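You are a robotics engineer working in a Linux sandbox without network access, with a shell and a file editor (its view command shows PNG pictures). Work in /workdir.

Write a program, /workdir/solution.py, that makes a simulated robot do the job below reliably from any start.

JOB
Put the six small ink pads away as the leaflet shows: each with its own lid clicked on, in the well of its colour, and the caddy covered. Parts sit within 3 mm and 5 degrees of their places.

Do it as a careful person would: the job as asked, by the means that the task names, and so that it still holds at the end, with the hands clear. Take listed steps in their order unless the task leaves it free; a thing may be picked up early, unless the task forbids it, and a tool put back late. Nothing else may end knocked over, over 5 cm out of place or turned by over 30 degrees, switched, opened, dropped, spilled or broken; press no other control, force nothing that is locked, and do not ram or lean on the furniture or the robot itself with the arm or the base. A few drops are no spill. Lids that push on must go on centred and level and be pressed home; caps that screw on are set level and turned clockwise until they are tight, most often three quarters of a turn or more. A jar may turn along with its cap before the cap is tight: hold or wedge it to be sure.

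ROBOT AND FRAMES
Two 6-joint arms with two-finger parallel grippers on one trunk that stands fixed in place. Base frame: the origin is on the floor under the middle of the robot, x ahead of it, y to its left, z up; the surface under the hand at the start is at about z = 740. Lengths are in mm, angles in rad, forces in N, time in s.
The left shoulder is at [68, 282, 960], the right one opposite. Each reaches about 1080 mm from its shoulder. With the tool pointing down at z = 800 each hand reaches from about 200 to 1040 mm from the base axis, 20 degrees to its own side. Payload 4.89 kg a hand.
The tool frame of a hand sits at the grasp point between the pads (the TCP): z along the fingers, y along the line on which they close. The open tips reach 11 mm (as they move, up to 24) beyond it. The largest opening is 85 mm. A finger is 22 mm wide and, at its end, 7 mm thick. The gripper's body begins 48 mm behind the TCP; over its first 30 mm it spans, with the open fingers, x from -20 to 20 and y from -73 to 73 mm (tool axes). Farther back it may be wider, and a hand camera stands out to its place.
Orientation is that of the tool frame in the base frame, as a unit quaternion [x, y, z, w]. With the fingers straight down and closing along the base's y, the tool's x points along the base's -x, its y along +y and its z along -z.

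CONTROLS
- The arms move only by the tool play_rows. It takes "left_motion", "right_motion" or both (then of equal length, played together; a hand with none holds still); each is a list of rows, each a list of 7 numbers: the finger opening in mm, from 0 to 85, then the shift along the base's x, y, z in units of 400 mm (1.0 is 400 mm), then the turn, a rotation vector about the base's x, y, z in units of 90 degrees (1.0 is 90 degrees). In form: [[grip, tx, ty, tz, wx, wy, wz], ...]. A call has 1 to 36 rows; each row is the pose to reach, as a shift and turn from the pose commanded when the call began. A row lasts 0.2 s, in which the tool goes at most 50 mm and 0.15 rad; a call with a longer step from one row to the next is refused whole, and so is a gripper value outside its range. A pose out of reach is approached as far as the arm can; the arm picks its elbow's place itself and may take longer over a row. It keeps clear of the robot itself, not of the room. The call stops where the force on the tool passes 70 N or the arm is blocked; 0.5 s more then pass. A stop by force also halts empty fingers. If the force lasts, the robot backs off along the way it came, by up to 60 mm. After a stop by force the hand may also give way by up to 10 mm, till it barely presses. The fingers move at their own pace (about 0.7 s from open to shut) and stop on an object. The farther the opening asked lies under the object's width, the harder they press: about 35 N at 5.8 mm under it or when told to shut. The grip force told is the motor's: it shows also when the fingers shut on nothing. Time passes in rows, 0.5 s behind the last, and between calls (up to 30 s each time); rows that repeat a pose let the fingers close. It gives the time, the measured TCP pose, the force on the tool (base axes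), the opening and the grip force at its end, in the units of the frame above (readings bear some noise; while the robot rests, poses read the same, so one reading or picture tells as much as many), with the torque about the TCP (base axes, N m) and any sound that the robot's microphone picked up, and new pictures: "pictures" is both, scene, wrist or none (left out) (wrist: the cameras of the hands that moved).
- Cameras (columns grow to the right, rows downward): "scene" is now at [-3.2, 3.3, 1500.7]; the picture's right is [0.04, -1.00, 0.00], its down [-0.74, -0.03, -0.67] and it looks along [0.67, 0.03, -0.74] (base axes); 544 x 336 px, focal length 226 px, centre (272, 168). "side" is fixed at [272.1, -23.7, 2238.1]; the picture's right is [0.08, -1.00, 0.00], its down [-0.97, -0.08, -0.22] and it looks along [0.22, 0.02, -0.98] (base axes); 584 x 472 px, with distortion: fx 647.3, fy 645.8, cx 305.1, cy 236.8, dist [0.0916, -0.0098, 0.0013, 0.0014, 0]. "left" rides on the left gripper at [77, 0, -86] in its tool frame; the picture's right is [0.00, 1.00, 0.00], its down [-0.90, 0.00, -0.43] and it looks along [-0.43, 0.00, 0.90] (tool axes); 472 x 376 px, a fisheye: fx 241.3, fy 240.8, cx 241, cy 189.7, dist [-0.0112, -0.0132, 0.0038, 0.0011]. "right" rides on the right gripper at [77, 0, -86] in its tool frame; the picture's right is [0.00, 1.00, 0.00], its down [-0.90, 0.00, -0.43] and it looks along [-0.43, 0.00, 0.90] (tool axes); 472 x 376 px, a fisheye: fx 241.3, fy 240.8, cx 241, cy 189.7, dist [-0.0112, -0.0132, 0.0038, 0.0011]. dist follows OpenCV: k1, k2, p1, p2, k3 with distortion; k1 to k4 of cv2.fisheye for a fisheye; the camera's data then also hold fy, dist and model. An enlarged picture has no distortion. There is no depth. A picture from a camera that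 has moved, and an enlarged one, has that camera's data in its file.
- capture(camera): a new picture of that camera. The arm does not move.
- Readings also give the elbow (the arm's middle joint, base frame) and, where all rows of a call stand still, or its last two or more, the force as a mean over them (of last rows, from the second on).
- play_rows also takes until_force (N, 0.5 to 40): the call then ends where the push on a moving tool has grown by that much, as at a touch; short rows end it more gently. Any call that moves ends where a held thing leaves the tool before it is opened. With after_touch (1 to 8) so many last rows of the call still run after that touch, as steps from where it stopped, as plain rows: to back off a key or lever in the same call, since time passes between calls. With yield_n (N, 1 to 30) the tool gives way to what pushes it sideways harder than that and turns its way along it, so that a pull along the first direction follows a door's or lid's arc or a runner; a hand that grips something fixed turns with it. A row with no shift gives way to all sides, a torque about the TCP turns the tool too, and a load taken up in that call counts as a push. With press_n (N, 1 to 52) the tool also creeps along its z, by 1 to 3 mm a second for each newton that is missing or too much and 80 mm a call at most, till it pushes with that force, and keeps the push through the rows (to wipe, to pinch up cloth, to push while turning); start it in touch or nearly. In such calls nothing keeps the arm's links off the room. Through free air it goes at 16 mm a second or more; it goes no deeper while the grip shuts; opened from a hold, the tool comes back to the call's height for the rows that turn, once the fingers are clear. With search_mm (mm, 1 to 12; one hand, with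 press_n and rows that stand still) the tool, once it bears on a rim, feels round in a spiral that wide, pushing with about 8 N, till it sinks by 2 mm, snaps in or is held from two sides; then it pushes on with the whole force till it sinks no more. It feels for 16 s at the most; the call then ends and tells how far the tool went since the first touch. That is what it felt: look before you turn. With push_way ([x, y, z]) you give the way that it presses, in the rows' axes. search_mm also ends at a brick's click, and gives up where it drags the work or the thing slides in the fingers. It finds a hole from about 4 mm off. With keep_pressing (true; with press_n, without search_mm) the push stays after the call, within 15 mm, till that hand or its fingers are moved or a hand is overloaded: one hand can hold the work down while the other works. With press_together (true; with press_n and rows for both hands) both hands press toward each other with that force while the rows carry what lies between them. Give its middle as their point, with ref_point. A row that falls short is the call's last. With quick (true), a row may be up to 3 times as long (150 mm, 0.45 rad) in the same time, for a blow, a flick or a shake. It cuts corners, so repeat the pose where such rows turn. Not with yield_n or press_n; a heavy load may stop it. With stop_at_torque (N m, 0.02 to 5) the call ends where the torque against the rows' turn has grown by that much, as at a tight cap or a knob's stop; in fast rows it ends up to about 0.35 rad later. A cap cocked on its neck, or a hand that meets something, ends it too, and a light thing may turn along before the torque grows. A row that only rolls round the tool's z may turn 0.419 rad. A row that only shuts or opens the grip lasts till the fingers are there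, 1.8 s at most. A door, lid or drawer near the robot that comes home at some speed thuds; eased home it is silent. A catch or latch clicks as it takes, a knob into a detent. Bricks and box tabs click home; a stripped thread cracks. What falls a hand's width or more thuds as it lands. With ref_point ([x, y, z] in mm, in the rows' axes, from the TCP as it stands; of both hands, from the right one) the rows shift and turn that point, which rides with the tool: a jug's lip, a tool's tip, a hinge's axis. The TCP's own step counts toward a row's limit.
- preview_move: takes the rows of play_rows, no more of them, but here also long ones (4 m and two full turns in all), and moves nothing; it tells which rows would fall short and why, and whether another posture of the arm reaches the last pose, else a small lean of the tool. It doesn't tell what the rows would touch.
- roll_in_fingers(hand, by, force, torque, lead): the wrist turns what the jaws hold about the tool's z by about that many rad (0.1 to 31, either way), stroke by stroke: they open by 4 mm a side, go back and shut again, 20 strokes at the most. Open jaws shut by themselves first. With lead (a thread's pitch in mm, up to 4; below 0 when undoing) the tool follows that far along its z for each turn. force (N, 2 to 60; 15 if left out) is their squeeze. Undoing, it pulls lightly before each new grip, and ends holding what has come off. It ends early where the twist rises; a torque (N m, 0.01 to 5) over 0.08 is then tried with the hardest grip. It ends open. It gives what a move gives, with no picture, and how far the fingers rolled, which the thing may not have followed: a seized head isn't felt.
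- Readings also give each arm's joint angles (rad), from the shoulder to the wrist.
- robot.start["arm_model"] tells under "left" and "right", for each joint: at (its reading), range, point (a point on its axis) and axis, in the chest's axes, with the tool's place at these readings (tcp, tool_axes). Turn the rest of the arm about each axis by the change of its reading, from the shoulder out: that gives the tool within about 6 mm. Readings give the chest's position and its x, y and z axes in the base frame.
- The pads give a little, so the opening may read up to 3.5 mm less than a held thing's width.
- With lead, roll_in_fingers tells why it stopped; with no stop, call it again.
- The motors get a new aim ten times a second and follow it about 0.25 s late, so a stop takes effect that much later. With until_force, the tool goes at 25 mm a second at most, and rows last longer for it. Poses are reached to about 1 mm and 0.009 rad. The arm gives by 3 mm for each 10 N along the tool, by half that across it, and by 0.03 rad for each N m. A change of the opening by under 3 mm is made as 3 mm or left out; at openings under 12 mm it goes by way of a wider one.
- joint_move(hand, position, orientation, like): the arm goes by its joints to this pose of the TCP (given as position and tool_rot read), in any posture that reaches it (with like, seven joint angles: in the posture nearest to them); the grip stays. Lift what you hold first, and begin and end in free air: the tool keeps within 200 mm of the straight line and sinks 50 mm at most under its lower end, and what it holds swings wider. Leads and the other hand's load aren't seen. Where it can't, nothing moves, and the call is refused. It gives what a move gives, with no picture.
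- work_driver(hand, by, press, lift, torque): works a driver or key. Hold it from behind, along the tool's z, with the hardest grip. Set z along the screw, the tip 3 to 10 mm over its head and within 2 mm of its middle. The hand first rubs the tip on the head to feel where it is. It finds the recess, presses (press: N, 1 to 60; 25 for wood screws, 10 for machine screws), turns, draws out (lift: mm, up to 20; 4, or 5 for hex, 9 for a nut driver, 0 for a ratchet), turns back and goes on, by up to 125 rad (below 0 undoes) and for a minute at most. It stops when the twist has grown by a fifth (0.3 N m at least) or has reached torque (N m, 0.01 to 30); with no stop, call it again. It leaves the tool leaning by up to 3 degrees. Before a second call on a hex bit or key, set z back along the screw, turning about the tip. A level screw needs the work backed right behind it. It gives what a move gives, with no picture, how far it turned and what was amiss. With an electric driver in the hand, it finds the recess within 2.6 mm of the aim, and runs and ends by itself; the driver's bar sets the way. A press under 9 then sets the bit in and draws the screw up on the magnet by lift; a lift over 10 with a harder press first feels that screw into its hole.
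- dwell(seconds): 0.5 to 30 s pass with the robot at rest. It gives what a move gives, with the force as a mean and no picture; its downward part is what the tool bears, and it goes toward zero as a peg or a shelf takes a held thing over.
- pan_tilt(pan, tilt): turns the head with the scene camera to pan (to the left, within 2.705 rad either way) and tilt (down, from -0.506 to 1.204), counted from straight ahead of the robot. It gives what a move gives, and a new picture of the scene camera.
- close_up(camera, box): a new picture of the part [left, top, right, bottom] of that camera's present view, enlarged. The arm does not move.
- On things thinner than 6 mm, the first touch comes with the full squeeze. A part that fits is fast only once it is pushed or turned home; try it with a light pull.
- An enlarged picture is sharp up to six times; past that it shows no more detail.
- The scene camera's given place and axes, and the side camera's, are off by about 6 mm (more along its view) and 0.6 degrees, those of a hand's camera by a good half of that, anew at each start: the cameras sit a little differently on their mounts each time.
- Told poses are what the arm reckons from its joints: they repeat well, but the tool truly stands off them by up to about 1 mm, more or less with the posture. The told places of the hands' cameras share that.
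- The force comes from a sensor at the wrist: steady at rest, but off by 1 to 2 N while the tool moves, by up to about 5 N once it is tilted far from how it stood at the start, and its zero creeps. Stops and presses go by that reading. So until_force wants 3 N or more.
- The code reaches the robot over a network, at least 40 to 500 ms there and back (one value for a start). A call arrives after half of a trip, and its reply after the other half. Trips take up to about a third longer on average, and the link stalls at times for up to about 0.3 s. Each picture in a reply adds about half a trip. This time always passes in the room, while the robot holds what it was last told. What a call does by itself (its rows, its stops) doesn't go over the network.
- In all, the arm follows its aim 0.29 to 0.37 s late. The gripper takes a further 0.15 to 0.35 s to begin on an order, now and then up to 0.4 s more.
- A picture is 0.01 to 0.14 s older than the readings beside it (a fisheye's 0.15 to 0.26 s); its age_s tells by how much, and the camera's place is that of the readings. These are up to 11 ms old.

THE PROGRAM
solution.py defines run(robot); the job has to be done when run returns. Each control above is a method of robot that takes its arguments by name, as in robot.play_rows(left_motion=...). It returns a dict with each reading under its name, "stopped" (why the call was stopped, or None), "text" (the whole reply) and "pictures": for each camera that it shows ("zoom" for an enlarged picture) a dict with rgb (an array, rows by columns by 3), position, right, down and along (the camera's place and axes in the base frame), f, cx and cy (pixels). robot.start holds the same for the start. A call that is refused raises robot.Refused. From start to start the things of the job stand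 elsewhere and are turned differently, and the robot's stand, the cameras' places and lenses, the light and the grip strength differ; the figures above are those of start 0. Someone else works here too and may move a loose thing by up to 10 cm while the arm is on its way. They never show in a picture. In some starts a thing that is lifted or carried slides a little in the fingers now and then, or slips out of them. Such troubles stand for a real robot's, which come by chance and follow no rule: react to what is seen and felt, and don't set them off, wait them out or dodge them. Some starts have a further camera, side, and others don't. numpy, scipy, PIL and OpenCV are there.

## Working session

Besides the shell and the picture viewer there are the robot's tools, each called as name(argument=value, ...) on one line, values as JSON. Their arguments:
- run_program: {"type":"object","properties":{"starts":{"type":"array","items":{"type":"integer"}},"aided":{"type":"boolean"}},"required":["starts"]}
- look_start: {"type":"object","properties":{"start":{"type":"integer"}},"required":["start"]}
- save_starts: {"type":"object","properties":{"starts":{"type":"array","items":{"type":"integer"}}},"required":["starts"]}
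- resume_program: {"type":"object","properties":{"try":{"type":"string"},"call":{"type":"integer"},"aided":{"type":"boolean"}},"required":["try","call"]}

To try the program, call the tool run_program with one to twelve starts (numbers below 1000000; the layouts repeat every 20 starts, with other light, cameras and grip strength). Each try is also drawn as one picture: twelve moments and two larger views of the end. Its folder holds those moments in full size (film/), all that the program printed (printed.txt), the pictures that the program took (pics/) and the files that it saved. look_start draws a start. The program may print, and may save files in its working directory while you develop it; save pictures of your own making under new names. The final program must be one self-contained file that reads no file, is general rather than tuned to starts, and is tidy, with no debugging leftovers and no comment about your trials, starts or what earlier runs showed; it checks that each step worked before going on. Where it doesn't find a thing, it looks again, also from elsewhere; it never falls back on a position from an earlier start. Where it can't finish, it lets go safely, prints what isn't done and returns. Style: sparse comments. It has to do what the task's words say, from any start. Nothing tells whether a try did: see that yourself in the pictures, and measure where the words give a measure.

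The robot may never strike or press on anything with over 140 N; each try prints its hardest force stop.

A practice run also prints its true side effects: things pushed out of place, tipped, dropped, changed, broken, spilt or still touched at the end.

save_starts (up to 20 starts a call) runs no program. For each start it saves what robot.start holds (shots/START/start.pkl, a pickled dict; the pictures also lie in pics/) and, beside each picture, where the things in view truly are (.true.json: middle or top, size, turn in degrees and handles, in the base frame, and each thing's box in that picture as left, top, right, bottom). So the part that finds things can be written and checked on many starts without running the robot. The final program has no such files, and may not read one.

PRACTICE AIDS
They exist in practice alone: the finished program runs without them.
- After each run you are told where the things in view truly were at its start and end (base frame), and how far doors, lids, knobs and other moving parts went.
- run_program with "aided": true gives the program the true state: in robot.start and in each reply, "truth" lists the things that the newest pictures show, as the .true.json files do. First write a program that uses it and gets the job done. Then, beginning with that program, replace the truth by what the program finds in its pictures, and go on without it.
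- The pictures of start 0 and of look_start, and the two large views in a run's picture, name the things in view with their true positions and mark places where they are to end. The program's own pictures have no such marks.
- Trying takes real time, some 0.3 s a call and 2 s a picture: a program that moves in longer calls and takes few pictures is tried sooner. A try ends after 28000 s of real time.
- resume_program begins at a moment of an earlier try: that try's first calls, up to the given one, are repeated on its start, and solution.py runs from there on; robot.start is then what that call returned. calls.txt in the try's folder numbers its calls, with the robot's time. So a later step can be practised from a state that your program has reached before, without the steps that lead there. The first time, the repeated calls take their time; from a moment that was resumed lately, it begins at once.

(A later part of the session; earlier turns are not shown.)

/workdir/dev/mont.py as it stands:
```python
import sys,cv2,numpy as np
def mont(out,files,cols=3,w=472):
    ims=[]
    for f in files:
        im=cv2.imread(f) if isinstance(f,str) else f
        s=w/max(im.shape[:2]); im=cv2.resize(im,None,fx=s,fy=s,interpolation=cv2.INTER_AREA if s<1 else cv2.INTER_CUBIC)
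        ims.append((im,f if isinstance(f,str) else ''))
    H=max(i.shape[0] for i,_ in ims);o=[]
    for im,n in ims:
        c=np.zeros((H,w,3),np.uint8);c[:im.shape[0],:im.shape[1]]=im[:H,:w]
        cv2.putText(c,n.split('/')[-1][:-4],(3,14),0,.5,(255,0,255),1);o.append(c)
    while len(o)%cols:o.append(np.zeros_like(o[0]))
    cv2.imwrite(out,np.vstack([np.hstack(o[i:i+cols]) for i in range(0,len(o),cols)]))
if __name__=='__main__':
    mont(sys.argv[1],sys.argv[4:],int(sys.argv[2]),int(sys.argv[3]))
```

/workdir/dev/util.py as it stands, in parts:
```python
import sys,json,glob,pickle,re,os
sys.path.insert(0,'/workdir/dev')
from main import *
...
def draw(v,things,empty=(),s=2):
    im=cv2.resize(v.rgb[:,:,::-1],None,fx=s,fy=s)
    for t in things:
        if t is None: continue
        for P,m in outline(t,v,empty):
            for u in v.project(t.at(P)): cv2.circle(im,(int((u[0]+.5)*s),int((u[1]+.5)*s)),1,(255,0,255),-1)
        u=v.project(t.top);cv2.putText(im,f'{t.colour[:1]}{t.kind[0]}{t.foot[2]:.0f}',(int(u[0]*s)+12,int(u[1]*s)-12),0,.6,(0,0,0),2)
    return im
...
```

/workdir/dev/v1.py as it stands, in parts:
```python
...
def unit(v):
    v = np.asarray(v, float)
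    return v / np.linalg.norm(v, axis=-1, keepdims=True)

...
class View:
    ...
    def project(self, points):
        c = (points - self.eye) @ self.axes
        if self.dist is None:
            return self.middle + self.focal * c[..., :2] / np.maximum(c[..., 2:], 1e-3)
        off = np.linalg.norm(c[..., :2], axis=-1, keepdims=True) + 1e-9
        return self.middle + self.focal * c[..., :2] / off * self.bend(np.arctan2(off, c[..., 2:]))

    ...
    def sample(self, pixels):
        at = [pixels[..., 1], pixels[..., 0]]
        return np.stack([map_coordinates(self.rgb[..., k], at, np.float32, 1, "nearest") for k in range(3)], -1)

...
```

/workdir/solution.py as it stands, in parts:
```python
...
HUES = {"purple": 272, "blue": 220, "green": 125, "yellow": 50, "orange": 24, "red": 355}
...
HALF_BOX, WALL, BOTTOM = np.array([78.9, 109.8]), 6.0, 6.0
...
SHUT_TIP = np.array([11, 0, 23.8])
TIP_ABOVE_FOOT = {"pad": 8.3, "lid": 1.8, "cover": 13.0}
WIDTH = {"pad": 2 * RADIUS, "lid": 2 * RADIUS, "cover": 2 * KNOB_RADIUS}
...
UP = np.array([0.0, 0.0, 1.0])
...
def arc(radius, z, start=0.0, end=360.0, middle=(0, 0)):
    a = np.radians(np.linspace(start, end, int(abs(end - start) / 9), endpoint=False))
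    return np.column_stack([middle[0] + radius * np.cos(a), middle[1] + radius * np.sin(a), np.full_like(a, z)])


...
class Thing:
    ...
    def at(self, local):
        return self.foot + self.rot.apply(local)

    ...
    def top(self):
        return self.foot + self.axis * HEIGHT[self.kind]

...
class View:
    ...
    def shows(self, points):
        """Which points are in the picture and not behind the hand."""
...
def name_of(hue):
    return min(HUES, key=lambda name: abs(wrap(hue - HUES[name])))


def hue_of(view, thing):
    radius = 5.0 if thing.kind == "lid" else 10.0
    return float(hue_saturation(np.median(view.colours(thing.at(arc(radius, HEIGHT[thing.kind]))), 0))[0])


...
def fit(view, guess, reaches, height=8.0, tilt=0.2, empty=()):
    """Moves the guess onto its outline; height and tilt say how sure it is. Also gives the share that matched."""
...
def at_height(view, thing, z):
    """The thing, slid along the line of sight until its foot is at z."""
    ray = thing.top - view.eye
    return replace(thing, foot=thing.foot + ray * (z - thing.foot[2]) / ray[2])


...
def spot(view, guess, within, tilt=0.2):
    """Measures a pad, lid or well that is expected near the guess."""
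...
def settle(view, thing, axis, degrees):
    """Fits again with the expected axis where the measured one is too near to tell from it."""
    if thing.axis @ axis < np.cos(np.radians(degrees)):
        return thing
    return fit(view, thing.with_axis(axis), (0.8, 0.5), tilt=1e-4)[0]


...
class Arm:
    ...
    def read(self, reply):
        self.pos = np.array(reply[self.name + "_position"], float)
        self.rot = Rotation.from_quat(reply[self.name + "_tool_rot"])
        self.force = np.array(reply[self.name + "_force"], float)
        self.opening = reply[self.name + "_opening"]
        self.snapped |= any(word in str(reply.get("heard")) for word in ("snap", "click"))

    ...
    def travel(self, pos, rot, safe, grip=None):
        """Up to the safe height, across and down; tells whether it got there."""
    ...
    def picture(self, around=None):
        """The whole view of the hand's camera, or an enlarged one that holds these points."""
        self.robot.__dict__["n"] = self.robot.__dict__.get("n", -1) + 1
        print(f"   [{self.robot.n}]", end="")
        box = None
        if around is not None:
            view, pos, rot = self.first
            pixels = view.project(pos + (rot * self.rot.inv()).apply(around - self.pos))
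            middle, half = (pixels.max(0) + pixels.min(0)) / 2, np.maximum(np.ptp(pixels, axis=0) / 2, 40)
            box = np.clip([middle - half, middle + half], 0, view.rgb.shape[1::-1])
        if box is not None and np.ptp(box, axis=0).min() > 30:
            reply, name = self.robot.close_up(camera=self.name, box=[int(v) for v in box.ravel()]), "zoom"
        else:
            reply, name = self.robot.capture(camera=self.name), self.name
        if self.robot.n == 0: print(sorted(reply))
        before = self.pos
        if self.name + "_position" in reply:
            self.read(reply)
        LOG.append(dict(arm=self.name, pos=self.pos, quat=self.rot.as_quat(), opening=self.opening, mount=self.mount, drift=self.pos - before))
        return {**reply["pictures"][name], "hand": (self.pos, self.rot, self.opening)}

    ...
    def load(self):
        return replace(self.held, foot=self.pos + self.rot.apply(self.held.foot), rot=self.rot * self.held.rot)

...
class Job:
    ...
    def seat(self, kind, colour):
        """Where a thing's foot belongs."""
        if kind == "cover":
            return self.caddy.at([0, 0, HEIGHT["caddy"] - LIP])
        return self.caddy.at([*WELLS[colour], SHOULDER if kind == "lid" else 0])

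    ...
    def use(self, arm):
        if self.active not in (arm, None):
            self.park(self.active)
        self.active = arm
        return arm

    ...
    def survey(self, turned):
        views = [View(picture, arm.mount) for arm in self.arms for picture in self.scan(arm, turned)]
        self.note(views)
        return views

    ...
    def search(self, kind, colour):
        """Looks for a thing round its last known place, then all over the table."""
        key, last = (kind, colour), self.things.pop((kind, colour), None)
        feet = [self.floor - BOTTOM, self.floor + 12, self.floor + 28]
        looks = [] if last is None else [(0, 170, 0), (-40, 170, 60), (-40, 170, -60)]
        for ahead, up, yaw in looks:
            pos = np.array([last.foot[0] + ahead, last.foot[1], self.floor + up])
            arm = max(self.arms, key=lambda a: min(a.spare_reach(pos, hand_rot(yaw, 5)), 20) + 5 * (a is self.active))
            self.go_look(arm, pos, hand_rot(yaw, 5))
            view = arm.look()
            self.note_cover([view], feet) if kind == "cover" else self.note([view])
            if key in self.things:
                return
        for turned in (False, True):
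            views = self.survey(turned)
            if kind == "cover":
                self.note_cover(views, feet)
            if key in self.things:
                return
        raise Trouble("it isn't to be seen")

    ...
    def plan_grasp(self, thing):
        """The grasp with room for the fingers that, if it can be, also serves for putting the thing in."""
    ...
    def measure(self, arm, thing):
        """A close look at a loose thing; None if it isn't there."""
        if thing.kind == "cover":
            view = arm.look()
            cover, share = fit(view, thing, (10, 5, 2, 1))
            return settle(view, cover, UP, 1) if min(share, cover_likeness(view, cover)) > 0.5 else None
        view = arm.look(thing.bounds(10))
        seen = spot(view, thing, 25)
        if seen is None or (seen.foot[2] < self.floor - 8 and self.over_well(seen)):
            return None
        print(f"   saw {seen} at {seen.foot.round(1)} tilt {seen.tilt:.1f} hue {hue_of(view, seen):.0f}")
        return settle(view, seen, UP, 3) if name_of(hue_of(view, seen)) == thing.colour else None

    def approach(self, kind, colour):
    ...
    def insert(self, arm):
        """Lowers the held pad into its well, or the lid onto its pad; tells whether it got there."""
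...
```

run_program(starts=[0], aided=true)

```text
start 0: the program ran to its end; ended at 300 s after 164 calls; force stops 0; side effects: none; picture: runs/012_start0/film.png
truly, at the start (base frame, mm): ink caddy middle [820.0, -50.0, 768.0], turned -90.0 degrees; small ink pad middle [805.0, 342.0, 759.0], turned -120.0 degrees; small ink pad middle [797.0, 121.0, 759.0], turned -155.0 degrees; small ink pad middle [874.0, 376.0, 759.0], turned 149.0 degrees; small ink pad middle [867.0, 103.0, 759.0], turned -71.0 degrees; small ink pad middle [778.0, 216.0, 759.0], turned 7.0 degrees; small ink pad middle [538.0, 56.0, 751.0], turned 30.0 degrees; caddy cover middle [818.0, -315.0, 764.0], turned 89.0 degrees; small ink lid middle [651.0, 15.0, 754.0], turned -43.0 degrees; small ink lid middle [466.0, 142.0, 746.0], turned -11.0 degrees; small ink lid middle [567.0, -232.0, 746.0], turned -39.0 degrees; small ink lid middle [646.0, -345.0, 754.0], turned 163.0 degrees; small ink lid middle [701.0, -229.0, 754.0], turned 1.0 degrees; small ink lid middle [581.0, -154.0, 752.0], turned -164.0 degrees; brown project board middle [760.0, -50.0, 744.0], turned -90.0 degrees
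truly, at the end (base frame, mm): ink caddy middle [759.0, -69.0, 768.0], turned -89.0 degrees; small ink pad middle [805.0, 342.0, 759.0], turned -120.0 degrees; small ink pad middle [797.0, 121.0, 759.0], turned -155.0 degrees; small ink pad middle [794.0, -132.0, 765.0], turned 118.0 degrees; small ink pad middle [724.0, -5.0, 765.0], turned -72.0 degrees; small ink pad middle [725.0, -70.0, 765.0], turned 7.0 degrees; small ink pad middle [726.0, -134.0, 765.0], turned 30.0 degrees; caddy cover middle [818.0, -315.0, 764.0], turned 89.0 degrees; small ink lid middle [651.0, 15.0, 754.0], turned -43.0 degrees; small ink lid middle [466.0, 142.0, 746.0], turned -11.0 degrees; small ink lid middle [567.0, -232.0, 746.0], turned -39.0 degrees; small ink lid middle [646.0, -345.0, 754.0], turned 163.0 degrees; small ink lid middle [701.0, -229.0, 754.0], turned 1.0 degrees; small ink lid middle [581.0, -154.0, 752.0], turned -164.0 degrees; folded teal t-shirt middle [695.0, -632.0, 771.0], turned -89.0 degrees; folded teal t-shirt middle [698.0, -628.0, 750.0], turned -91.0 degrees
4]   [15]   [16]   [17]left mount [0.72, -1.98, -7.79, -1.42, -5.57, -2.41] caddy [758.4 -69.4 753.8] 0.9 share 0.94
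   [18]   [19]   [20]   [21]   [22]   [23]   [24]   [25]   [26]right mount [4.6, -0.24, 3.94, -0.69, 5.32, -2.02] caddy [758.4 -69.  753.7] 1.1 share 0.92
   cover likeness 1.00
map cover [ 818. -314.  748.] 0
map blue lid [ 701. -227.  743.] 1
map green lid [ 644. -346.  744.] 4
map orange lid [464. 142. 740.] 0
map purple lid [ 581. -156.  740.] 15
map red lid [651.  17. 740.] 0
map yellow lid [ 566. -234.  740.] 8
map blue pad [777. 214. 750.] 4
map green pad [869. 102. 745.] 1
map orange pad [800. 121. 744.] 5
map purple pad [536.  55. 741.] 4
map red pad [801. 341. 750.] 5
map yellow pad [871. 378. 750.] 5
purple pad
   [27]   saw purple pad at [536.7  55.8 741.4] tilt 1.3 hue 269
   shut 39.7
   [28]   standing [537.47  55.69 740.23]
   [29]   in hand [ 1.13 -0.13 -0.82] tilt 0.1 -> [ 1.12 -0.12 -0.82]
   target off [-0.53  0.02  0.82] -> [-0.53  0.02  0.82]
   touch [ 0.54 -0.03 -1.57] for [0. 0.] yaw 0 right
   [30]   saw purple pad at [ 724.4 -133.7  754.8] tilt 1.0 hue 268
blue pad
   [31]   saw blue pad at [775.4 216.3 749.9] tilt 1.8 hue 221
   [32]   saw blue pad at [775.8 216.3 749.7] tilt 1.1 hue 222
   shut 39.7
   [33]   standing [778.01 215.79 747.31]
   [34]   in hand [ 1.66  0.07 -1.72] tilt 0.5 -> [ 1.58  0.15 -1.67]
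   target off [0.12 0.26 0.79] -> [0.12 0.26 0.79]
   touch [ 0.03  0.29 -1.24] for [0. 0.] yaw 0 left
   [35]   saw blue pad at [722.8 -69.5 755.4] tilt 0.8 hue 222
green pad
   [36]   saw green pad at [865.  103.4 749.5] tilt 1.1 hue 126
   shut 40.0
   [37]   standing [867.18 103.44 747.25]
   [38]   in hand [ 1.86  0.27 -1.63] tilt 0.3 -> [ 1.75  0.32 -1.57]
   target off [-0.05 -0.36  0.71] -> [-0.05 -0.36  0.71]
   touch [ 0.44  0.41 -1.25] for [0. 0.] yaw 0 left
   [39]   saw green pad at [722.2  -5.1 754.5] tilt 0.9 hue 125
yellow pad
   [40]   saw yellow pad at [871.9 375.9 749.6] tilt 1.9 hue 45
   shut 37.1
   [41]   standing [874.18 375.83 747.78]
   [42]   in hand [ 6.4   0.12 -4.97] tilt 3.5 -> [ 6.4   0.12 -4.97]
   target off [-0.3  -0.18  1.08] -> [-0.3  -0.18  1.08]
   [43]   in hand [-0.1   0.09  0.12] tilt 0.5 -> [ 0.34  0.11 -0.15]
   target off [0.09 0.22 0.94] -> [0.09 0.22 0.94]
the yellow pad slipped out of the fingers
   [44]   [45]   [46]   [47]   [48]   [49]   [50]   [51]   [52]   [53]   [54]   [55]   [56]   [57]   [58]   [59]   [60]   [61]   [62]Not finished: it isn't to be seen
```

```bash
cd /workdir && python - <<'E'
s=open('dev/main.py').read()
def rep(a,b,c=1):
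    global s
    assert s.count(a)>=1,a
    s=s.replace(a,b)
def between(a,b,new):
    global s
    i=s.index(a);j=s.index(b,i);s=s[:i]+new+s[j:]
rep('TIP_ABOVE_FOOT = {"pad": 8.3,','TIP_ABOVE_FOOT = {"pad": 6.5,')
rep("        if self.robot.n == 0: print(sorted(reply))\n","")
rep('''        return settle(view, seen, UP, 3) if name_of(hue_of(view, seen)) == thing.colour else None
''','''        if name_of(hue_of(view, seen)) != thing.colour:
            return None
        seen = settle(view, seen, UP, 4)
        ground = min(self.floor - np.array([14, BOTTOM, 0]), key=lambda z: abs(z - seen.foot[2]))
        return at_height(view, seen, ground) if seen.tilt < 1 and abs(ground - seen.foot[2]) < 3 else seen
''')
rep('''        for turned in (False, True):
            views = self.survey(turned)''','''        if kind == "pad":
            seated = Thing(*key, self.seat(*key))
            grasp = self.plan_grasp(seated)
            self.use(grasp.arm).travel(grasp.hover, grasp.rot, self.safe, grip=grasp.opening)
            if self.measure(grasp.arm, seated):
                self.things[key] = seated
                return
        for turned in (False, True):
            views = self.survey(turned)''')
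open('dev/main.py','w').write(s)
E
cp dev/main.py solution.py; grep -m1 "heard\|\['" runs/012_start0/printed.txt | cut -c1-600; python - <<'E'
import pickle,numpy as np
np.set_printoptions(precision=2,suppress=True,linewidth=200)
L=pickle.load(open('/workdir/runs/012_start0/log.pkl','rb'))
print(np.array([l['drift'] for l in L[27:44]]).T)
E
```

```text
   [0]['pictures', 'stopped', 'taken', 'text', 'truth']
[[0. 0. 0. 0. 0. 0. 0. 0. 0. 0. 0. 0. 0. 0. 0. 0. 0.]
 [0. 0. 0. 0. 0. 0. 0. 0. 0. 0. 0. 0. 0. 0. 0. 0. 0.]
 [0. 0. 0. 0. 0. 0. 0. 0. 0. 0. 0. 0. 0. 0. 0. 0. 0.]]
```

run_program(starts=[0,1,2], aided=true)

```text
start 0: the program ran to its end; ended at 495 s after 322 calls; force stops 0; side effects: none; picture: runs/013_start0/film.png
truly, at the start (base frame, mm): ink caddy middle [820.0, -50.0, 768.0], turned -90.0 degrees; small ink pad middle [805.0, 342.0, 759.0], turned -120.0 degrees; small ink pad middle [797.0, 121.0, 759.0], turned -155.0 degrees; small ink pad middle [874.0, 376.0, 759.0], turned 149.0 degrees; small ink pad middle [867.0, 103.0, 759.0], turned -71.0 degrees; small ink pad middle [778.0, 216.0, 759.0], turned 7.0 degrees; small ink pad middle [538.0, 56.0, 751.0], turned 30.0 degrees; caddy cover middle [818.0, -315.0, 764.0], turned 89.0 degrees; small ink lid middle [651.0, 15.0, 754.0], turned -43.0 degrees; small ink lid middle [466.0, 142.0, 746.0], turned -11.0 degrees; small ink lid middle [567.0, -232.0, 746.0], turned -39.0 degrees; small ink lid middle [646.0, -345.0, 754.0], turned 163.0 degrees; small ink lid middle [701.0, -229.0, 754.0], turned 1.0 degrees; small ink lid middle [581.0, -154.0, 752.0], turned -164.0 degrees; brown project board middle [760.0, -50.0, 744.0], turned -90.0 degrees
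truly, at the end (base frame, mm): ink caddy middle [820.0, -50.0, 768.0], turned -90.0 degrees; small ink pad middle [852.0, 14.0, 765.0], turned -117.0 degrees; small ink pad middle [852.0, -50.0, 765.0], turned -116.0 degrees; small ink pad middle [852.0, -114.0, 765.0], turned 102.0 degrees; small ink pad middle [786.0, 14.0, 765.0], turned -9.0 degrees; small ink pad middle [786.0, -50.0, 765.0], turned 8.0 degrees; small ink pad middle [786.0, -114.0, 765.0], turned 30.0 degrees; caddy cover middle [819.0, -51.0, 799.0], turned 90.0 degrees; small ink lid middle [852.0, 14.0, 775.0], turned -46.0 degrees; small ink lid middle [852.0, -50.0, 775.0], turned -10.0 degrees; small ink lid middle [852.0, -114.0, 775.0], turned -59.0 degrees; small ink lid middle [786.0, 14.0, 775.0], turned 161.0 degrees; small ink lid middle [786.0, -50.0, 775.0], turned 1.0 degrees; small ink lid middle [786.0, -114.0, 775.0], turned -164.0 degrees; folded teal t-shirt middle [695.0, -632.0, 771.0], turned -89.0 degrees; folded teal t-shirt middle [698.0, -628.0, 750.0], turned -91.0 degrees
get off [-0.77 -0.35  0.52] -> [-0.39 -0.35  0.  ]
   touch [0.25 0.07 1.18] for [0. 0.] yaw 0 left
   pressed [-2.1  1.4 18.3] sank -1.6 snapped True
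   [56]   saw blue lid at [786.  -49.7 769.1] tilt 0.2 hue 222
green lid
   [57]   saw green lid at [ 646.3 -344.9  747.6] tilt 0.2 hue 124
   shut 40.0
   [58]   standing [ 646.21 -344.76  748.08]
   [59]   in hand [ 0.54  0.12 -0.14] tilt 0.4 -> [ 0.5   0.08 -0.1 ]
   target off [-0.34 -0.25  0.27] -> [-0.14 -0.25  0.  ]
   touch [0.09 0.28 1.51] for [0. 0.] yaw 0 right
   pressed [ 1.4  0.1 18.8] sank -4.1 snapped False
   [60]   saw green lid at [785.6  13.6 769.7] tilt 0.1 hue 124
   pressed [-1.5 -1.  21.8] sank -2.3 snapped True
   [61]   saw green lid at [786.1  14.3 769.6] tilt 0.1 hue 124
yellow lid
   [62]   saw yellow lid at [ 567.2 -232.1  739.8] tilt 0.3 hue 56
   shut 39.7
   [63]   standing [ 567.04 -231.77  740.4 ]
   [64]   in hand [ 0.83 -0.23  0.37] tilt 0.5 -> [ 0.72 -0.25  0.45]
   target off [0.18 1.32 0.98] -> [0.9 1.3 0. ]
   touch [ 0.23 -0.02  1.86] for [0. 0.] yaw 0 right
   pressed [ 0.7 -1.4 12.7] sank -1.9 snapped True
   [65]   saw yellow lid at [ 852.3 -113.2  768.7] tilt 0.0 hue 48
orange lid
   [66]   saw orange lid at [465.9 141.7 739.4] tilt 0.2 hue 24
   [67]   saw orange lid at [465.9 141.9 739.5] tilt 0.1 hue 21
   shut 40.0
   [68]   standing [465.88 142.35 740.26]
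   [69]   in hand [ 0.75  0.5  -0.17] tilt 0.1 -> [ 0.67  0.48 -0.12]
   target off [-1.72 -0.06  1.3 ] -> [-0.78 -0.1   0.  ]
   touch [0.37 0.07 1.18] for [0. 0.] yaw 0 right
   pressed [ 0.9 -0.2 13.8] sank -1.4 snapped True
   [70]   saw orange lid at [852.  -49.7 768.4] tilt 0.1 hue 23
red lid
   [71]   saw red lid at [651.3  15.2 747.6] tilt 0.2 hue 358
   shut 40.0
   [72]   standing [651.23  15.19 747.87]
   [73]   in hand [ 0.16 -0.19 -0.25] tilt 0.1 -> [ 0.14 -0.21 -0.23]
   target off [-0.53 -0.43  0.49] -> [-0.18 -0.44  0.  ]
   touch [0.11 0.44 1.17] for [0. 0.] yaw 0 right
   pressed [-0.3  0.3 21.4] sank -5.5 snapped False
   [74]   saw red lid at [851.3  14.2 769.7] tilt 0.0 hue 358
   pressed [-2.2 -0.6 26. ] sank -2.2 snapped True
   [75]   saw red lid at [852.   14.7 768.8] tilt 0.1 hue 358
 cover
   [76]   [77]   cover at [ 817.6 -315.1  747.5] yaw -1.1 tilt 0.0; caddy [819.3 -50.3 753.9] yaw 0.1
   shut 25.5
   [78]   in hand [0.45 0.21 0.07] yaw -0.24 tilt 0.1 share 1.00
   touch [-0.01  0.74 -0.21] for [0. 0.] yaw 1.5569155885216475 right
   [79]   cover off [-0.6 -0.7 -0.4] tilt 0.0

start 1: the program ran to its end; ended at 597 s after 364 calls; force stops 0; side effects: none; picture: runs/013_start1/film.png
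truly, at the start (base frame, mm): ink caddy middle [870.0, 0.0, 768.0], turned -90.0 degrees; small ink pad middle [772.0, 246.0, 759.0], turned -18.0 degrees; small ink pad middle [896.0, 210.0, 759.0], turned 43.0 degrees; small ink pad middle [970.0, 329.0, 759.0], turned -115.0 degrees; small ink pad middle [833.0, 200.0, 759.0], turned -96.0 degrees; small ink pad middle [820.0, 366.0, 759.0], turned 100.0 degrees; small ink pad middle [608.0, 123.0, 751.0], turned 166.0 degrees; caddy cover middle [880.0, -275.0, 764.0], turned -90.0 degrees; small ink lid middle [572.0, -7.0, 746.0], turned 18.0 degrees; small ink lid middle [705.0, 389.0, 754.0], turned 71.0 degrees; small ink lid middle [646.0, -225.0, 754.0], turned -102.0 degrees; small ink lid middle [629.0, -331.0, 751.0], turned 133.0 degrees; small ink lid middle [755.0, -308.0, 754.0], turned 136.0 degrees; small ink lid middle [695.0, -155.0, 754.0], turned 95.0 degrees; brown project board middle [810.0, 0.0, 744.0], turned -90.0 degrees
truly, at the end (base frame, mm): ink caddy middle [870.0, 0.0, 768.0], turned -90.0 degrees; small ink pad middle [901.0, 64.0, 770.0], turned -18.0 degrees; small ink pad middle [903.0, 0.0, 765.0], turned 46.0 degrees; small ink pad middle [902.0, -63.0, 765.0], turned -161.0 degrees; small ink pad middle [837.0, 64.0, 765.0], turned -96.0 degrees; small ink pad middle [836.0, 0.0, 765.0], turned 102.0 degrees; small ink pad middle [836.0, -64.0, 765.0], turned 166.0 degrees; caddy cover middle [880.0, -275.0, 764.0], turned -90.0 degrees; small ink lid middle [572.0, -7.0, 746.0], turned 18.0 degrees; small ink lid middle [705.0, 389.0, 754.0], turned 70.0 degrees; small ink lid middle [646.0, -225.0, 754.0], turned -103.0 degrees; small ink lid middle [629.0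, -331.0, 751.0], turned 133.0 degrees; small ink lid middle [755.0, -308.0, 754.0], turned 136.0 degrees; small ink lid middle [695.0, -155.0, 754.0], turned 95.0 degrees; folded teal t-shirt middle [745.0, -582.0, 771.0], turned -89.0 degrees; folded teal t-shirt middle [748.0, -578.0, 750.0], turned -91.0 degrees
 in hand [ 4.87  0.64 -2.55] tilt 5.0 -> [ 4.87  0.64 -2.55]
   target off [ 0.26 -0.03  1.35] -> [ 0.26 -0.03  1.35]
   [83]   in hand [-0.02  0.23  0.65] tilt 0.7 -> [0.58 0.1  0.23]
   target off [0.03 0.07 1.87] -> [0.03 0.07 1.87]
   touch [ 0.96 -0.19  1.38] for [0.81 0.14] yaw 0 left
   [84]   saw red pad at [897.3  63.5 759. ] tilt 13.4 hue 360
red pad
   [85]   saw red pad at [897.2  63.5 759.3] tilt 13.4 hue 1
   shut 40.0
   [86]   standing [898.89  63.77 757.96]
   set down red pad at [ 7.194e+02 -4.000e-01  7.484e+02]
red pad
   [87]   saw red pad at [719.2  -0.  748.7] tilt 0.9 hue 360
   shut 40.0
   [88]   standing [7.2125e+02 7.3000e-01 7.4721e+02]
   [89]   in hand [ 5.92  1.1  -3.52] tilt 5.4 -> [ 5.92  1.1  -3.52]
   target off [ 0.43 -0.04  0.65] -> [ 0.43 -0.04  0.65]
   [90]   in hand [-0.12  0.31  0.94] tilt 2.2 -> [-0.12  0.31  0.94]
   target off [-0.46  0.    1.72] -> [-0.46  0.    1.72]
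   touch [ 1.04 -0.33  1.25] for [0.81 0.14] yaw 0 left
   [91]   saw red pad at [897.3  63.5 759.1] tilt 13.5 hue 1
red pad
   [92]   saw red pad at [897.2  63.4 759.2] tilt 13.5 hue 359
   shut 40.0
   [93]   standing [899.3   63.09 757.39]
   set down red pad at [7.192e+02 2.000e-01 7.489e+02]
red pad
   [94]   saw red pad at [718.8   0.8 749.4] tilt 1.7 hue 359
   shut 40.0
   [95]   standing [7.2203e+02 3.9000e-01 7.4698e+02]
   [96]   in hand [ 4.29  0.51 -2.55] tilt 4.4 -> [ 4.29  0.51 -2.55]
   target off [0.56 0.07 0.7 ] -> [0.56 0.07 0.7 ]
   [97]   in hand [-1.19  0.14  0.91] tilt 1.7 -> [-0.6  -0.29  0.82]
   target off [-0.52 -0.05  1.96] -> [-0.52 -0.05  1.96]
   touch [ 1.24 -0.43  1.64] for [0.81 0.14] yaw 0 left
   [98]   saw red pad at [900.2  64.5 757.3] tilt 10.0 hue 360
red pad
   [99]   saw red pad at [899.9  64.3 757.8] tilt 9.5 hue 0
   shut 40.0
   [100]   standing [901.14  64.78 756.88]
   [101]   in hand [ 4.84  0.82 -2.54] tilt 2.8 -> [ 4.84  0.82 -2.54]
   target off [-0.02 -0.07  1.51] -> [-0.02 -0.07  1.51]
   touch [ 1.75 -0.62  1.67] for [0.81 0.14] yaw 0 left
   [102]   saw red pad at [898.6  62.9 758.7] tilt 12.2 hue 1
red pad
   [103]   saw red pad at [899.   63.2 758.1] tilt 10.5 hue 359
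   shut 40.0
   [104]   standing [899.44  63.48 757.98]
   [105]   in hand [ 4.47  0.49 -2.14] tilt 2.5 -> [ 4.47  0.49 -2.14]
   target off [0.1  0.   1.12] -> [0.1  0.   1.12]
   touch [ 0.79 -0.44  2.22] for [0.81 0.14] yaw 0 left
   [106]   saw red pad at [897.7  63.9 758.7] tilt 14.2 hue 0
Not finished: it wouldn't go in

start 2: the program ran to its end; ended at 264 s after 156 calls; force stops 0; side effects: none; picture: runs/013_start2/film.png
truly, at the start (base frame, mm): ink caddy middle [770.0, 0.0, 768.0], turned -90.0 degrees; small ink pad middle [716.0, 437.0, 757.0], turned -178.0 degrees; small ink pad middle [710.0, 233.0, 759.0], turned 66.0 degrees; small ink pad middle [807.0, 377.0, 759.0], turned -25.0 degrees; small ink pad middle [736.0, 165.0, 759.0], turned -95.0 degrees; small ink pad middle [765.0, 310.0, 759.0], turned 155.0 degrees; small ink pad middle [558.0, 334.0, 759.0], turned 68.0 degrees; caddy cover middle [780.0, -275.0, 764.0], turned -90.0 degrees; small ink lid middle [531.0, -34.0, 752.0], turned 1.0 degrees; small ink lid middle [531.0, -155.0, 751.0], turned 82.0 degrees; small ink lid middle [571.0, -396.0, 754.0], turned 173.0 degrees; small ink lid middle [438.0, -213.0, 746.0], turned -9.0 degrees; small ink lid middle [642.0, -411.0, 754.0], turned 157.0 degrees; small ink lid middle [586.0, -294.0, 754.0], turned 103.0 degrees; brown project board middle [710.0, 0.0, 744.0], turned -90.0 degrees
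truly, at the end (base frame, mm): ink caddy middle [674.0, -3.0, 768.0], turned -92.0 degrees; small ink pad middle [716.0, 437.0, 757.0], turned -178.0 degrees; small ink pad middle [710.0, 233.0, 759.0], turned 66.0 degrees; small ink pad middle [807.0, 377.0, 759.0], turned -25.0 degrees; small ink pad middle [736.0, 165.0, 759.0], turned -95.0 degrees; small ink pad middle [768.0, 313.0, 759.0], turned 155.0 degrees; small ink pad middle [638.0, -66.0, 765.0], turned 67.0 degrees; caddy cover middle [780.0, -275.0, 764.0], turned -90.0 degrees; small ink lid middle [531.0, -34.0, 752.0], turned 1.0 degrees; small ink lid middle [530.0, -155.0, 751.0], turned 82.0 degrees; small ink lid middle [571.0, -396.0, 754.0], turned 173.0 degrees; small ink lid middle [438.0, -213.0, 746.0], turned -9.0 degrees; small ink lid middle [642.0, -411.0, 754.0], turned 157.0 degrees; small ink lid middle [586.0, -294.0, 754.0], turned 103.0 degrees; folded teal t-shirt middle [645.0, -582.0, 771.0], turned -89.0 degrees; folded teal t-shirt middle [648.0, -578.0, 750.0], turned -91.0 degrees
5, 1.15, 0.83, -0.6, 2.36, 4.43] caddy [674.5  -3.3 754. ] -2.1 share 0.84
   [18]   [19]   [20]   [21]   [22]   [23]   [24]   [25]   [26]right mount [1.85, 4.26, 5.11, 6.07, 5.56, -7.21] caddy [674.8  -3.4 754.6] -2.1 share 0.92
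   cover likeness 1.00
map cover [ 780. -275.  747.] 0
map blue lid [ 642. -413.  743.] 1
map green lid [ 438. -213.  740.] 3
map orange lid [ 533. -157.  740.] 16
map purple lid [ 590. -293.  740.] 2
map red lid [531. -30. 741.] 17
map yellow lid [ 574. -398.  740.] 1
map blue pad [764. 311. 750.] 5
map green pad [739. 159. 740.] 2
map orange pad [710. 234. 750.] 2
map purple pad [560. 333. 750.] 8
map red pad [718. 432. 750.] 24
map yellow pad [807. 378. 750.] 6
purple pad
   [27]   saw purple pad at [555.8 334.5 750.4] tilt 1.2 hue 266
   shut 40.0
   [28]   standing [556.5  334.56 749.23]
   [29]   in hand [ 3.3   0.28 -1.51] tilt 3.5 -> [ 3.3   0.28 -1.51]
   target off [-0.31  0.28 -0.17] -> [-0.31  0.28 -0.17]
   [30]   in hand [-1.2   0.33  0.84] tilt 0.6 -> [-0.34  0.5   0.27]
   target off [-0.09  0.32  0.03] -> [-0.09  0.32  0.03]
   touch [0.46 0.2  2.08] for [0. 0.] yaw 0 left
   [31]   saw purple pad at [638.4 -66.1 754.6] tilt 2.2 hue 266
blue pad
   [32]   saw blue pad at [762.8 309.9 750.9] tilt 1.2 hue 223
   shut 35.2
   [33]   standing [764.24 310.   749.28]
blue pad
   [34]   saw blue pad at [762.9 309.8 751.3] tilt 0.9 hue 223
   shut 35.2
   [35]   standing [765.33 310.45 748.46]
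blue pad
   [36]   saw blue pad at [762.8 310.2 751.2] tilt 0.8 hue 223
   shut 35.2
   [37]   standing [764.84 310.34 749.25]
blue pad
   [38]   saw blue pad at [762.9 310.4 751.6] tilt 0.6 hue 223
   shut 35.2
   [39]   standing [766.69 311.25 747.82]
blue pad
   [40]   saw blue pad at [764.3 311.2 751.6] tilt 0.8 hue 223
   shut 35.2
   [41]   standing [767.54 311.39 748.26]
blue pad
   [42]   saw blue pad at [764.2 311.6 751.5] tilt 0.7 hue 223
   shut 35.2
   [43]   standing [768.06 311.61 748.32]
blue pad
   [44]   saw blue pad at [764.9 311.7 751.1] tilt 1.0 hue 223
   shut 35.2
   [45]   standing [766.1  311.76 749.16]
blue pad
   [46]   saw blue pad at [764.2 311.8 751.8] tilt 0.6 hue 223
   shut 35.2
   [47]   standing [768.35 312.09 747.87]
blue pad
   [48]   saw blue pad at [764.8 312.1 751.5] tilt 0.9 hue 223
   shut 35.2
   [49]   standing [766.54 312.4  749.19]
blue pad
   [50]   saw blue pad at [765.2 312.5 751.2] tilt 1.1 hue 223
   shut 35.2
   [51]   standing [767.93 312.94 748.6 ]
Not finished: it wouldn't go in
```

```bash
cd /workdir && sed -n '16,62p' runs/013_start1/printed.txt | cut -c1-150; cat > /tmp/t.py <<'E'
import sys; sys.path.insert(0,'dev')
from util import *
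V=views('runs/013_start1');W=views('runs/013_start2')
ims=[]
for vs,n,col,g in ((V,87,'red',[719,0,748]),(V,88,'red',[721,0,748]),(V,89,'red',[905,64,807]),(V,90,'red',[903,64,809]),(V,91,'red',[897,64,759]),(W,32,'blue',[765,310,748]),(W,33,'blue',[765,310,748]),(W,29,'purple',[642,-66,808])):
    v=vs[n];t=spot(v,Thing('pad',col,np.array(g,float)),25);print(n,t.foot,t.axis*57)
    ims.append(draw(v,[t]))
mont('/tmp/m.png',ims,4,480)
E
python /tmp/t.py
```

```text
map yellow pad [972. 328. 746.] 2
purple pad
   [30]   saw purple pad at [606.  124.1 741.7] tilt 1.2 hue 267
   shut 40.0
   [31]   standing [608.83 124.18 739.7 ]
   [32]   in hand [ 1.87  0.07 -0.54] tilt 0.5 -> [ 1.38  0.07 -0.25]
   target off [-0.25 -0.05  0.73] -> [-0.25 -0.05  0.73]
   touch [ 0.08 -0.11 -0.7 ] for [0. 0.] yaw 0 right
   [33]   saw purple pad at [834.2 -62.7 756. ] tilt 1.2 hue 266
blue pad
   [34]   [35]   [36]   saw blue pad at [761.7 374.5 749.7] tilt 1.5 hue 222
   shut 39.6
   [37]   standing [763.34 374.66 747.77]
   [38]   in hand [ 0.78  0.49 -0.59] tilt 0.9 -> [ 1.37  0.31 -0.91]
   target off [ 0.17 -1.    0.21] -> [ 0.17 -1.    0.21]
   touch [ 0.19  0.12 -0.63] for [0. 0.] yaw 0 left
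   [39]   saw blue pad at [8.348e+02 6.000e-01 7.553e+02] tilt 1.0 hue 221
green pad
   [40]   saw green pad at [832.4 200.5 748.5] tilt 1.5 hue 121
   shut 39.6
   [41]   standing [832.87 200.54 747.8 ]
   [42]   in hand [10.18  0.15 -6.08] tilt 5.7 -> [10.18  0.15 -6.08]
   target off [0.37 0.07 0.49] -> [0.37 0.07 0.49]
   [43]   in hand [-8.91 -0.26  4.01] tilt 5.2 -> [-8.91 -0.26  4.01]
   target off [-0.11 -0.22  0.43] -> [-0.11 -0.22  0.43]
   [44]   in hand [ 6.28 -0.13 -3.45] tilt 3.2 -> [ 6.28 -0.13 -3.45]
   target off [-0.06  0.    0.42] -> [-0.06  0.    0.42]
   [45]   in hand [-6.63  0.19  4.01] tilt 4.0 -> [-6.63  0.19  4.01]
   target off [0.14 0.23 0.69] -> [0.14 0.23 0.69]
   [46]   in hand [ 6.4  -0.26 -3.97] tilt 3.1 -> [ 6.4  -0.26 -3.97]
   target off [-0.14 -0.11  0.53] -> [-0.14 -0.11  0.53]
   [47]   in hand [-7.4  -0.19  3.71] tilt 3.2 -> [-7.4  -0.19  3.71]
   target off [ 0.08 -0.09  0.41] -> [ 0.08 -0.09  0.41]
   touch [ 0.23 -0.27 -0.46] for [0. 0.] yaw 0 left
   [48]   saw green pad at [837.2  63.9 753.7] tilt 0.6 hue 120
yellow pad
   [49]   saw yellow pad at [969.1 329.4 748.8] tilt 1.7 hue 47
   shut 39.6
   [50]   standing [973.52 329.76 745.78]
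the yellow pad slipped out of the fingers
   [51]yellow pad
   [52]   saw yellow pad at [961.1 283.9 748.7] tilt 2.0 hue 47
   shut 39.6
   [53]   standing [964.26 283.57 746.43]
   [54]   in hand [ 2.24 -2.41 -1.69] tilt 1.1 -> [ 1.54 -1.45 -1.24]
   target off [-0.35 -0.05  0.07] -> [-0.35 -0.05  0.07]
   touch [ 0.09  0.07 -0.61] for [0. 0.] yaw -40 left
87 [719.23  -0.07 748.59] [ 0.92  0.77 56.99]
88 [720.79   0.72 747.48] [-1.89 -1.08 56.96]
89 [908.34  65.35 805.8 ] [-4.95 -2.03 56.75]
90 [904.23  63.54 808.85] [-1.62  0.44 56.98]
91 [897.32  63.46 759.12] [13.31  0.04 55.43]
32 [762.77 309.93 750.85] [-1.16 -0.32 56.99]
33 [764.18 310.01 749.31] [-1.64 -0.07 56.98]
29 [639.14 -65.82 809.96] [-2.    0.74 56.96]
```

View /tmp/m.png

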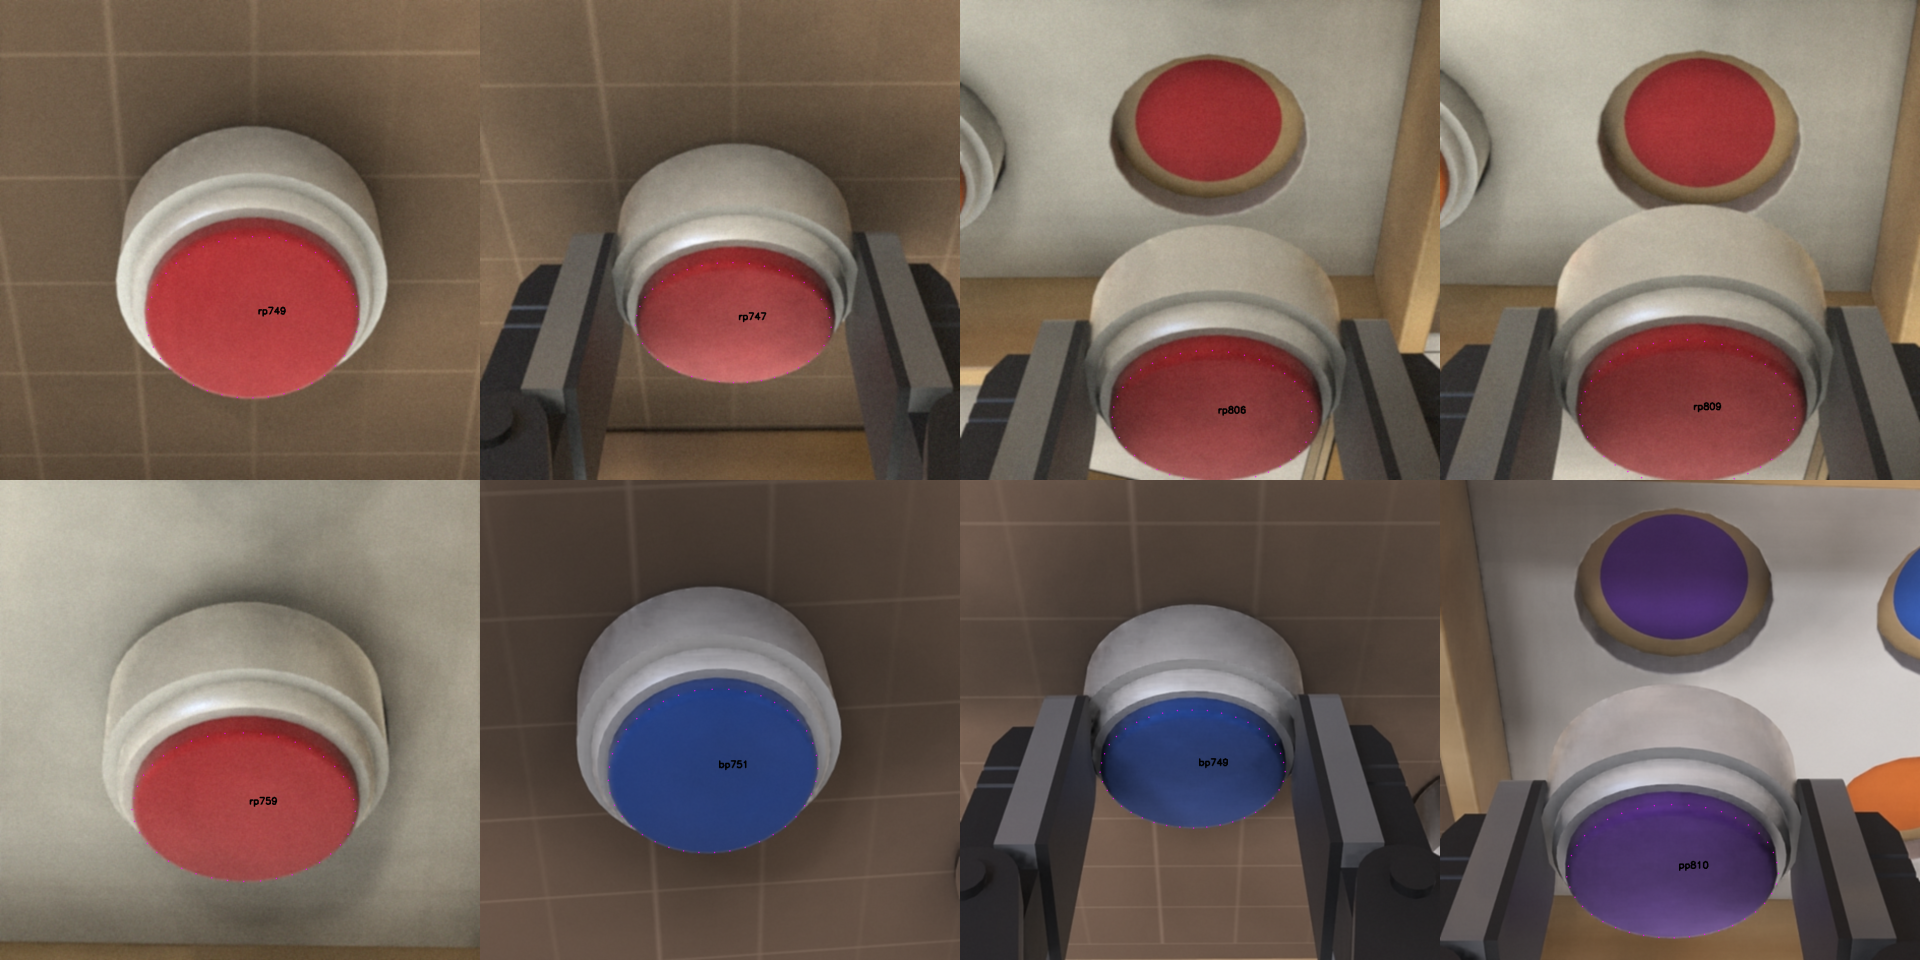

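```bash
cd /workdir
cat > dev/padset.py <<'E'
import sys; sys.path.insert(0,'/workdir/dev')
from util import *
def padset(runs,kind='pad'):
    D=[]
    for R in runs:
        V=views(R);last=None
        for l in open(R+'/printed.txt'):
            r=re.search(r'\[(\d+)\]\s+saw (\w+) (\w+) at \[(.*?)\] tilt (\S+)',l)
            if r:
                last=None
                if r[3]!=kind or float(r[5])>6: continue
                col=r[2];p=np.array(r[4].split(),float);z=min((740,748,754 if kind=='pad' else 769),key=lambda z:abs(z-p[2]+.8))
                t=at_height(V[int(r[1])],Thing(kind,col,p),z);last=t;D.append((R,int(r[1]),V[int(r[1])],t,'hover' if z<750 else 'seated'))
            r=re.search(r'\[(\d+)\]\s+standing',l)
            if r and last:
                n=int(r[1]);D.append((R,n,V[n],last,'standing'));L0=V.log[n];r0=Rotation.from_quat(L0['quat'])
            r=re.search(r'\[(\d+)\]\s+in hand',l)
            if r and last:
                n=int(r[1]);L=V.log[n];turn=Rotation.from_quat(L['quat'])*r0.inv()
                D.append((R,n,V[n],replace(last,foot=L['pos']+turn.apply(last.foot-L0['pos']),rot=turn),'held'))
    return D
E
cat > /tmp/t.py <<'E'
import sys; sys.path.insert(0,'dev')
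from padset import *
import main
D=padset(['runs/012_start0','runs/013_start0','runs/013_start1','runs/013_start2'])
P=dict(R=15.2,b=.3,zb=19.15,ref=8,eps=20)
def outline(thing,view,empty=()):
    rim=arc(P['R'],22.4)
    facing=rim[:,:2]@unit(thing.rot.inv().apply(view.eye-thing.top)[:2])/P['R']
    near=np.degrees(np.arctan2(*thing.rot.inv().apply(view.eye-thing.foot)[1::-1]))
    far=arc(P['R'],22.4,near+90,near+279);far[:,:2]*=1-P['b']/P['R']*np.sin(np.linspace(0,np.pi,len(far)))[:,None]
    return [(far,thing.colour),(arc(P['R'],P['zb'],near-81,near+90),thing.colour)]
def trace(view, thing, reach, empty=()):
    ppm = view.focal[0] / np.linalg.norm(thing.top - view.eye)
    span = max(reach * ppm, 1.5) + 2
    steps = np.arange(-span, span, 0.25)
    found = []
    for local, colour in outline(thing, view, empty):
        pixels = view.project(thing.at(local))
        along = unit(np.gradient(pixels, axis=0) + 1e-9)
        across = np.column_stack([-along[:, 1], along[:, 0]])
        lines = pixels[:, None] + across[:, None] * steps[:, None]
        rgb=np.mean([view.sample(lines + k * along[:, None]) for k in (-1.5, 0, 1.5)], 0)
        profile = 400*(rgb@np.cos(np.radians(HUES[colour] - np.array([0, 120, 240]))))/(rgb.sum(-1)+P['eps'])
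        fall = -4 * gaussian_filter1d(profile, 4, axis=1, order=1)[:, 7:-7]
        peak = fall.argmax(1)
        clear = (fall.max(1) > 1.2) & (peak > 0) & (peak < fall.shape[1] - 1)
        if P['ref']:
            g=np.linalg.norm(gaussian_filter1d(rgb**2.2,4,axis=1,order=1),axis=-1)[:,7:-7]
            w=np.exp(-.5*((np.arange(g.shape[1])-peak[:,None])/P['ref'])**2)
            peak=(g*w).argmax(1) if not P.get('mul') else (g**P['mul']*np.maximum(fall,0)).argmax(1)
        shown = view.shows(thing.at(local))
        edge = pixels + across * steps[7 + peak, None]
        found.append((local[shown], edge[shown], across[shown], clear[shown]))
    return [np.concatenate(column) for column in zip(*found)]
main.trace=trace
def ev(show=False,**k):
    P.update(k);o={}
    for R,n,v,t0,tag in D:
        t,s=fit(v,t0,(3,1.5,.8,.5));u=settle(v,t,t0.axis,10)
        d=np.linalg.norm(u.top-v.eye)/(v.eye[2]-u.top[2]);w=unit((u.top-v.eye)*[1,1,0])
        row=[(t.axis-t0.axis)@w*57,(u.foot[2]-t0.foot[2])*d,(t.foot[2]-t0.foot[2])*d,s]
        o.setdefault(tag,[]).append(row)
        if show:print(R[5:],n,t0.colour,tag,np.array(row))
    print(P)
    for tag,a in o.items(): a=np.array(a);print('   ',tag,len(a),np.median(a,0),a.std(0),a[:,3].min().round(2))
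if __name__=='__main__':
    ev(ref=0);ev(ref=8);ev(ref=16);ev(ref=8,mul=1);ev(ref=8,mul=2)
E
time python /tmp/t.py
```

```text
{'R': 15.2, 'b': 0.3, 'zb': 19.15, 'ref': 0, 'eps': 20}
    hover 36 [-0.58  0.65  0.44  0.97] [0.51 0.68 0.56 0.02] 0.92
    standing 35 [-0.36  0.66 -0.05  1.  ] [0.51 2.1  2.08 0.04] 0.85
    held 34 [-0.55  0.3  -0.29  1.  ] [0.6  2.84 2.95 0.02] 0.92
    seated 17 [-0.44  0.08 -0.37  0.97] [1.58 3.67 3.19 0.03] 0.92
{'R': 15.2, 'b': 0.3, 'zb': 19.15, 'ref': 8, 'eps': 20}
    hover 36 [-0.33  1.98  1.59  1.  ] [0.26 0.33 0.39 0.02] 0.95
    standing 35 [-0.22  1.48  1.14  1.  ] [0.3  2.05 2.03 0.03] 0.9
    held 34 [-0.21  1.26  0.8   1.  ] [0.53 2.86 2.94 0.05] 0.74
    seated 17 [-0.27  1.71  1.37  1.  ] [0.31 2.86 2.91 0.03] 0.92
{'R': 15.2, 'b': 0.3, 'zb': 19.15, 'ref': 16, 'eps': 20}
    hover 36 [-0.24  2.35  2.09  1.  ] [0.56 0.32 0.31 0.03] 0.88
    standing 35 [-0.36  1.74  1.4   0.95] [1.01 2.1  2.06 0.13] 0.6
    held 34 [-0.25  1.48  1.24  0.95] [1.23 3.08 2.95 0.13] 0.56
    seated 17 [-0.21  2.29  2.07  0.95] [0.78 2.82 2.81 0.07] 0.8
{'R': 15.2, 'b': 0.3, 'zb': 19.15, 'ref': 8, 'eps': 20, 'mul': 1}
    hover 36 [-0.35  1.98  1.56  1.  ] [0.27 0.34 0.42 0.01] 0.95
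    standing 35 [-0.29  1.44  1.11  1.  ] [0.65 2.01 1.99 0.06] 0.72
    held 34 [-0.11  0.95  0.63  1.  ] [0.62 2.81 2.92 0.05] 0.82
    seated 17 [-0.23  1.67  1.39  1.  ] [1.31 2.89 2.9  0.09] 0.7
{'R': 15.2, 'b': 0.3, 'zb': 19.15, 'ref': 8, 'eps': 20, 'mul': 2}
    hover 36 [-0.36  2.18  1.83  1.  ] [0.28 0.28 0.38 0.02] 0.92
    standing 35 [-0.43  1.61  1.24  0.97] [1.06 2.05 2.01 0.11] 0.68
    held 34 [-0.33  1.14  0.79  0.97] [0.83 2.84 2.93 0.08] 0.78
    seated 17 [-0.21  1.87  1.94  1.  ] [1.66 2.85 2.79 0.12] 0.68
real	0m21.457s
user	0m21.352s
sys	0m0.140s
```

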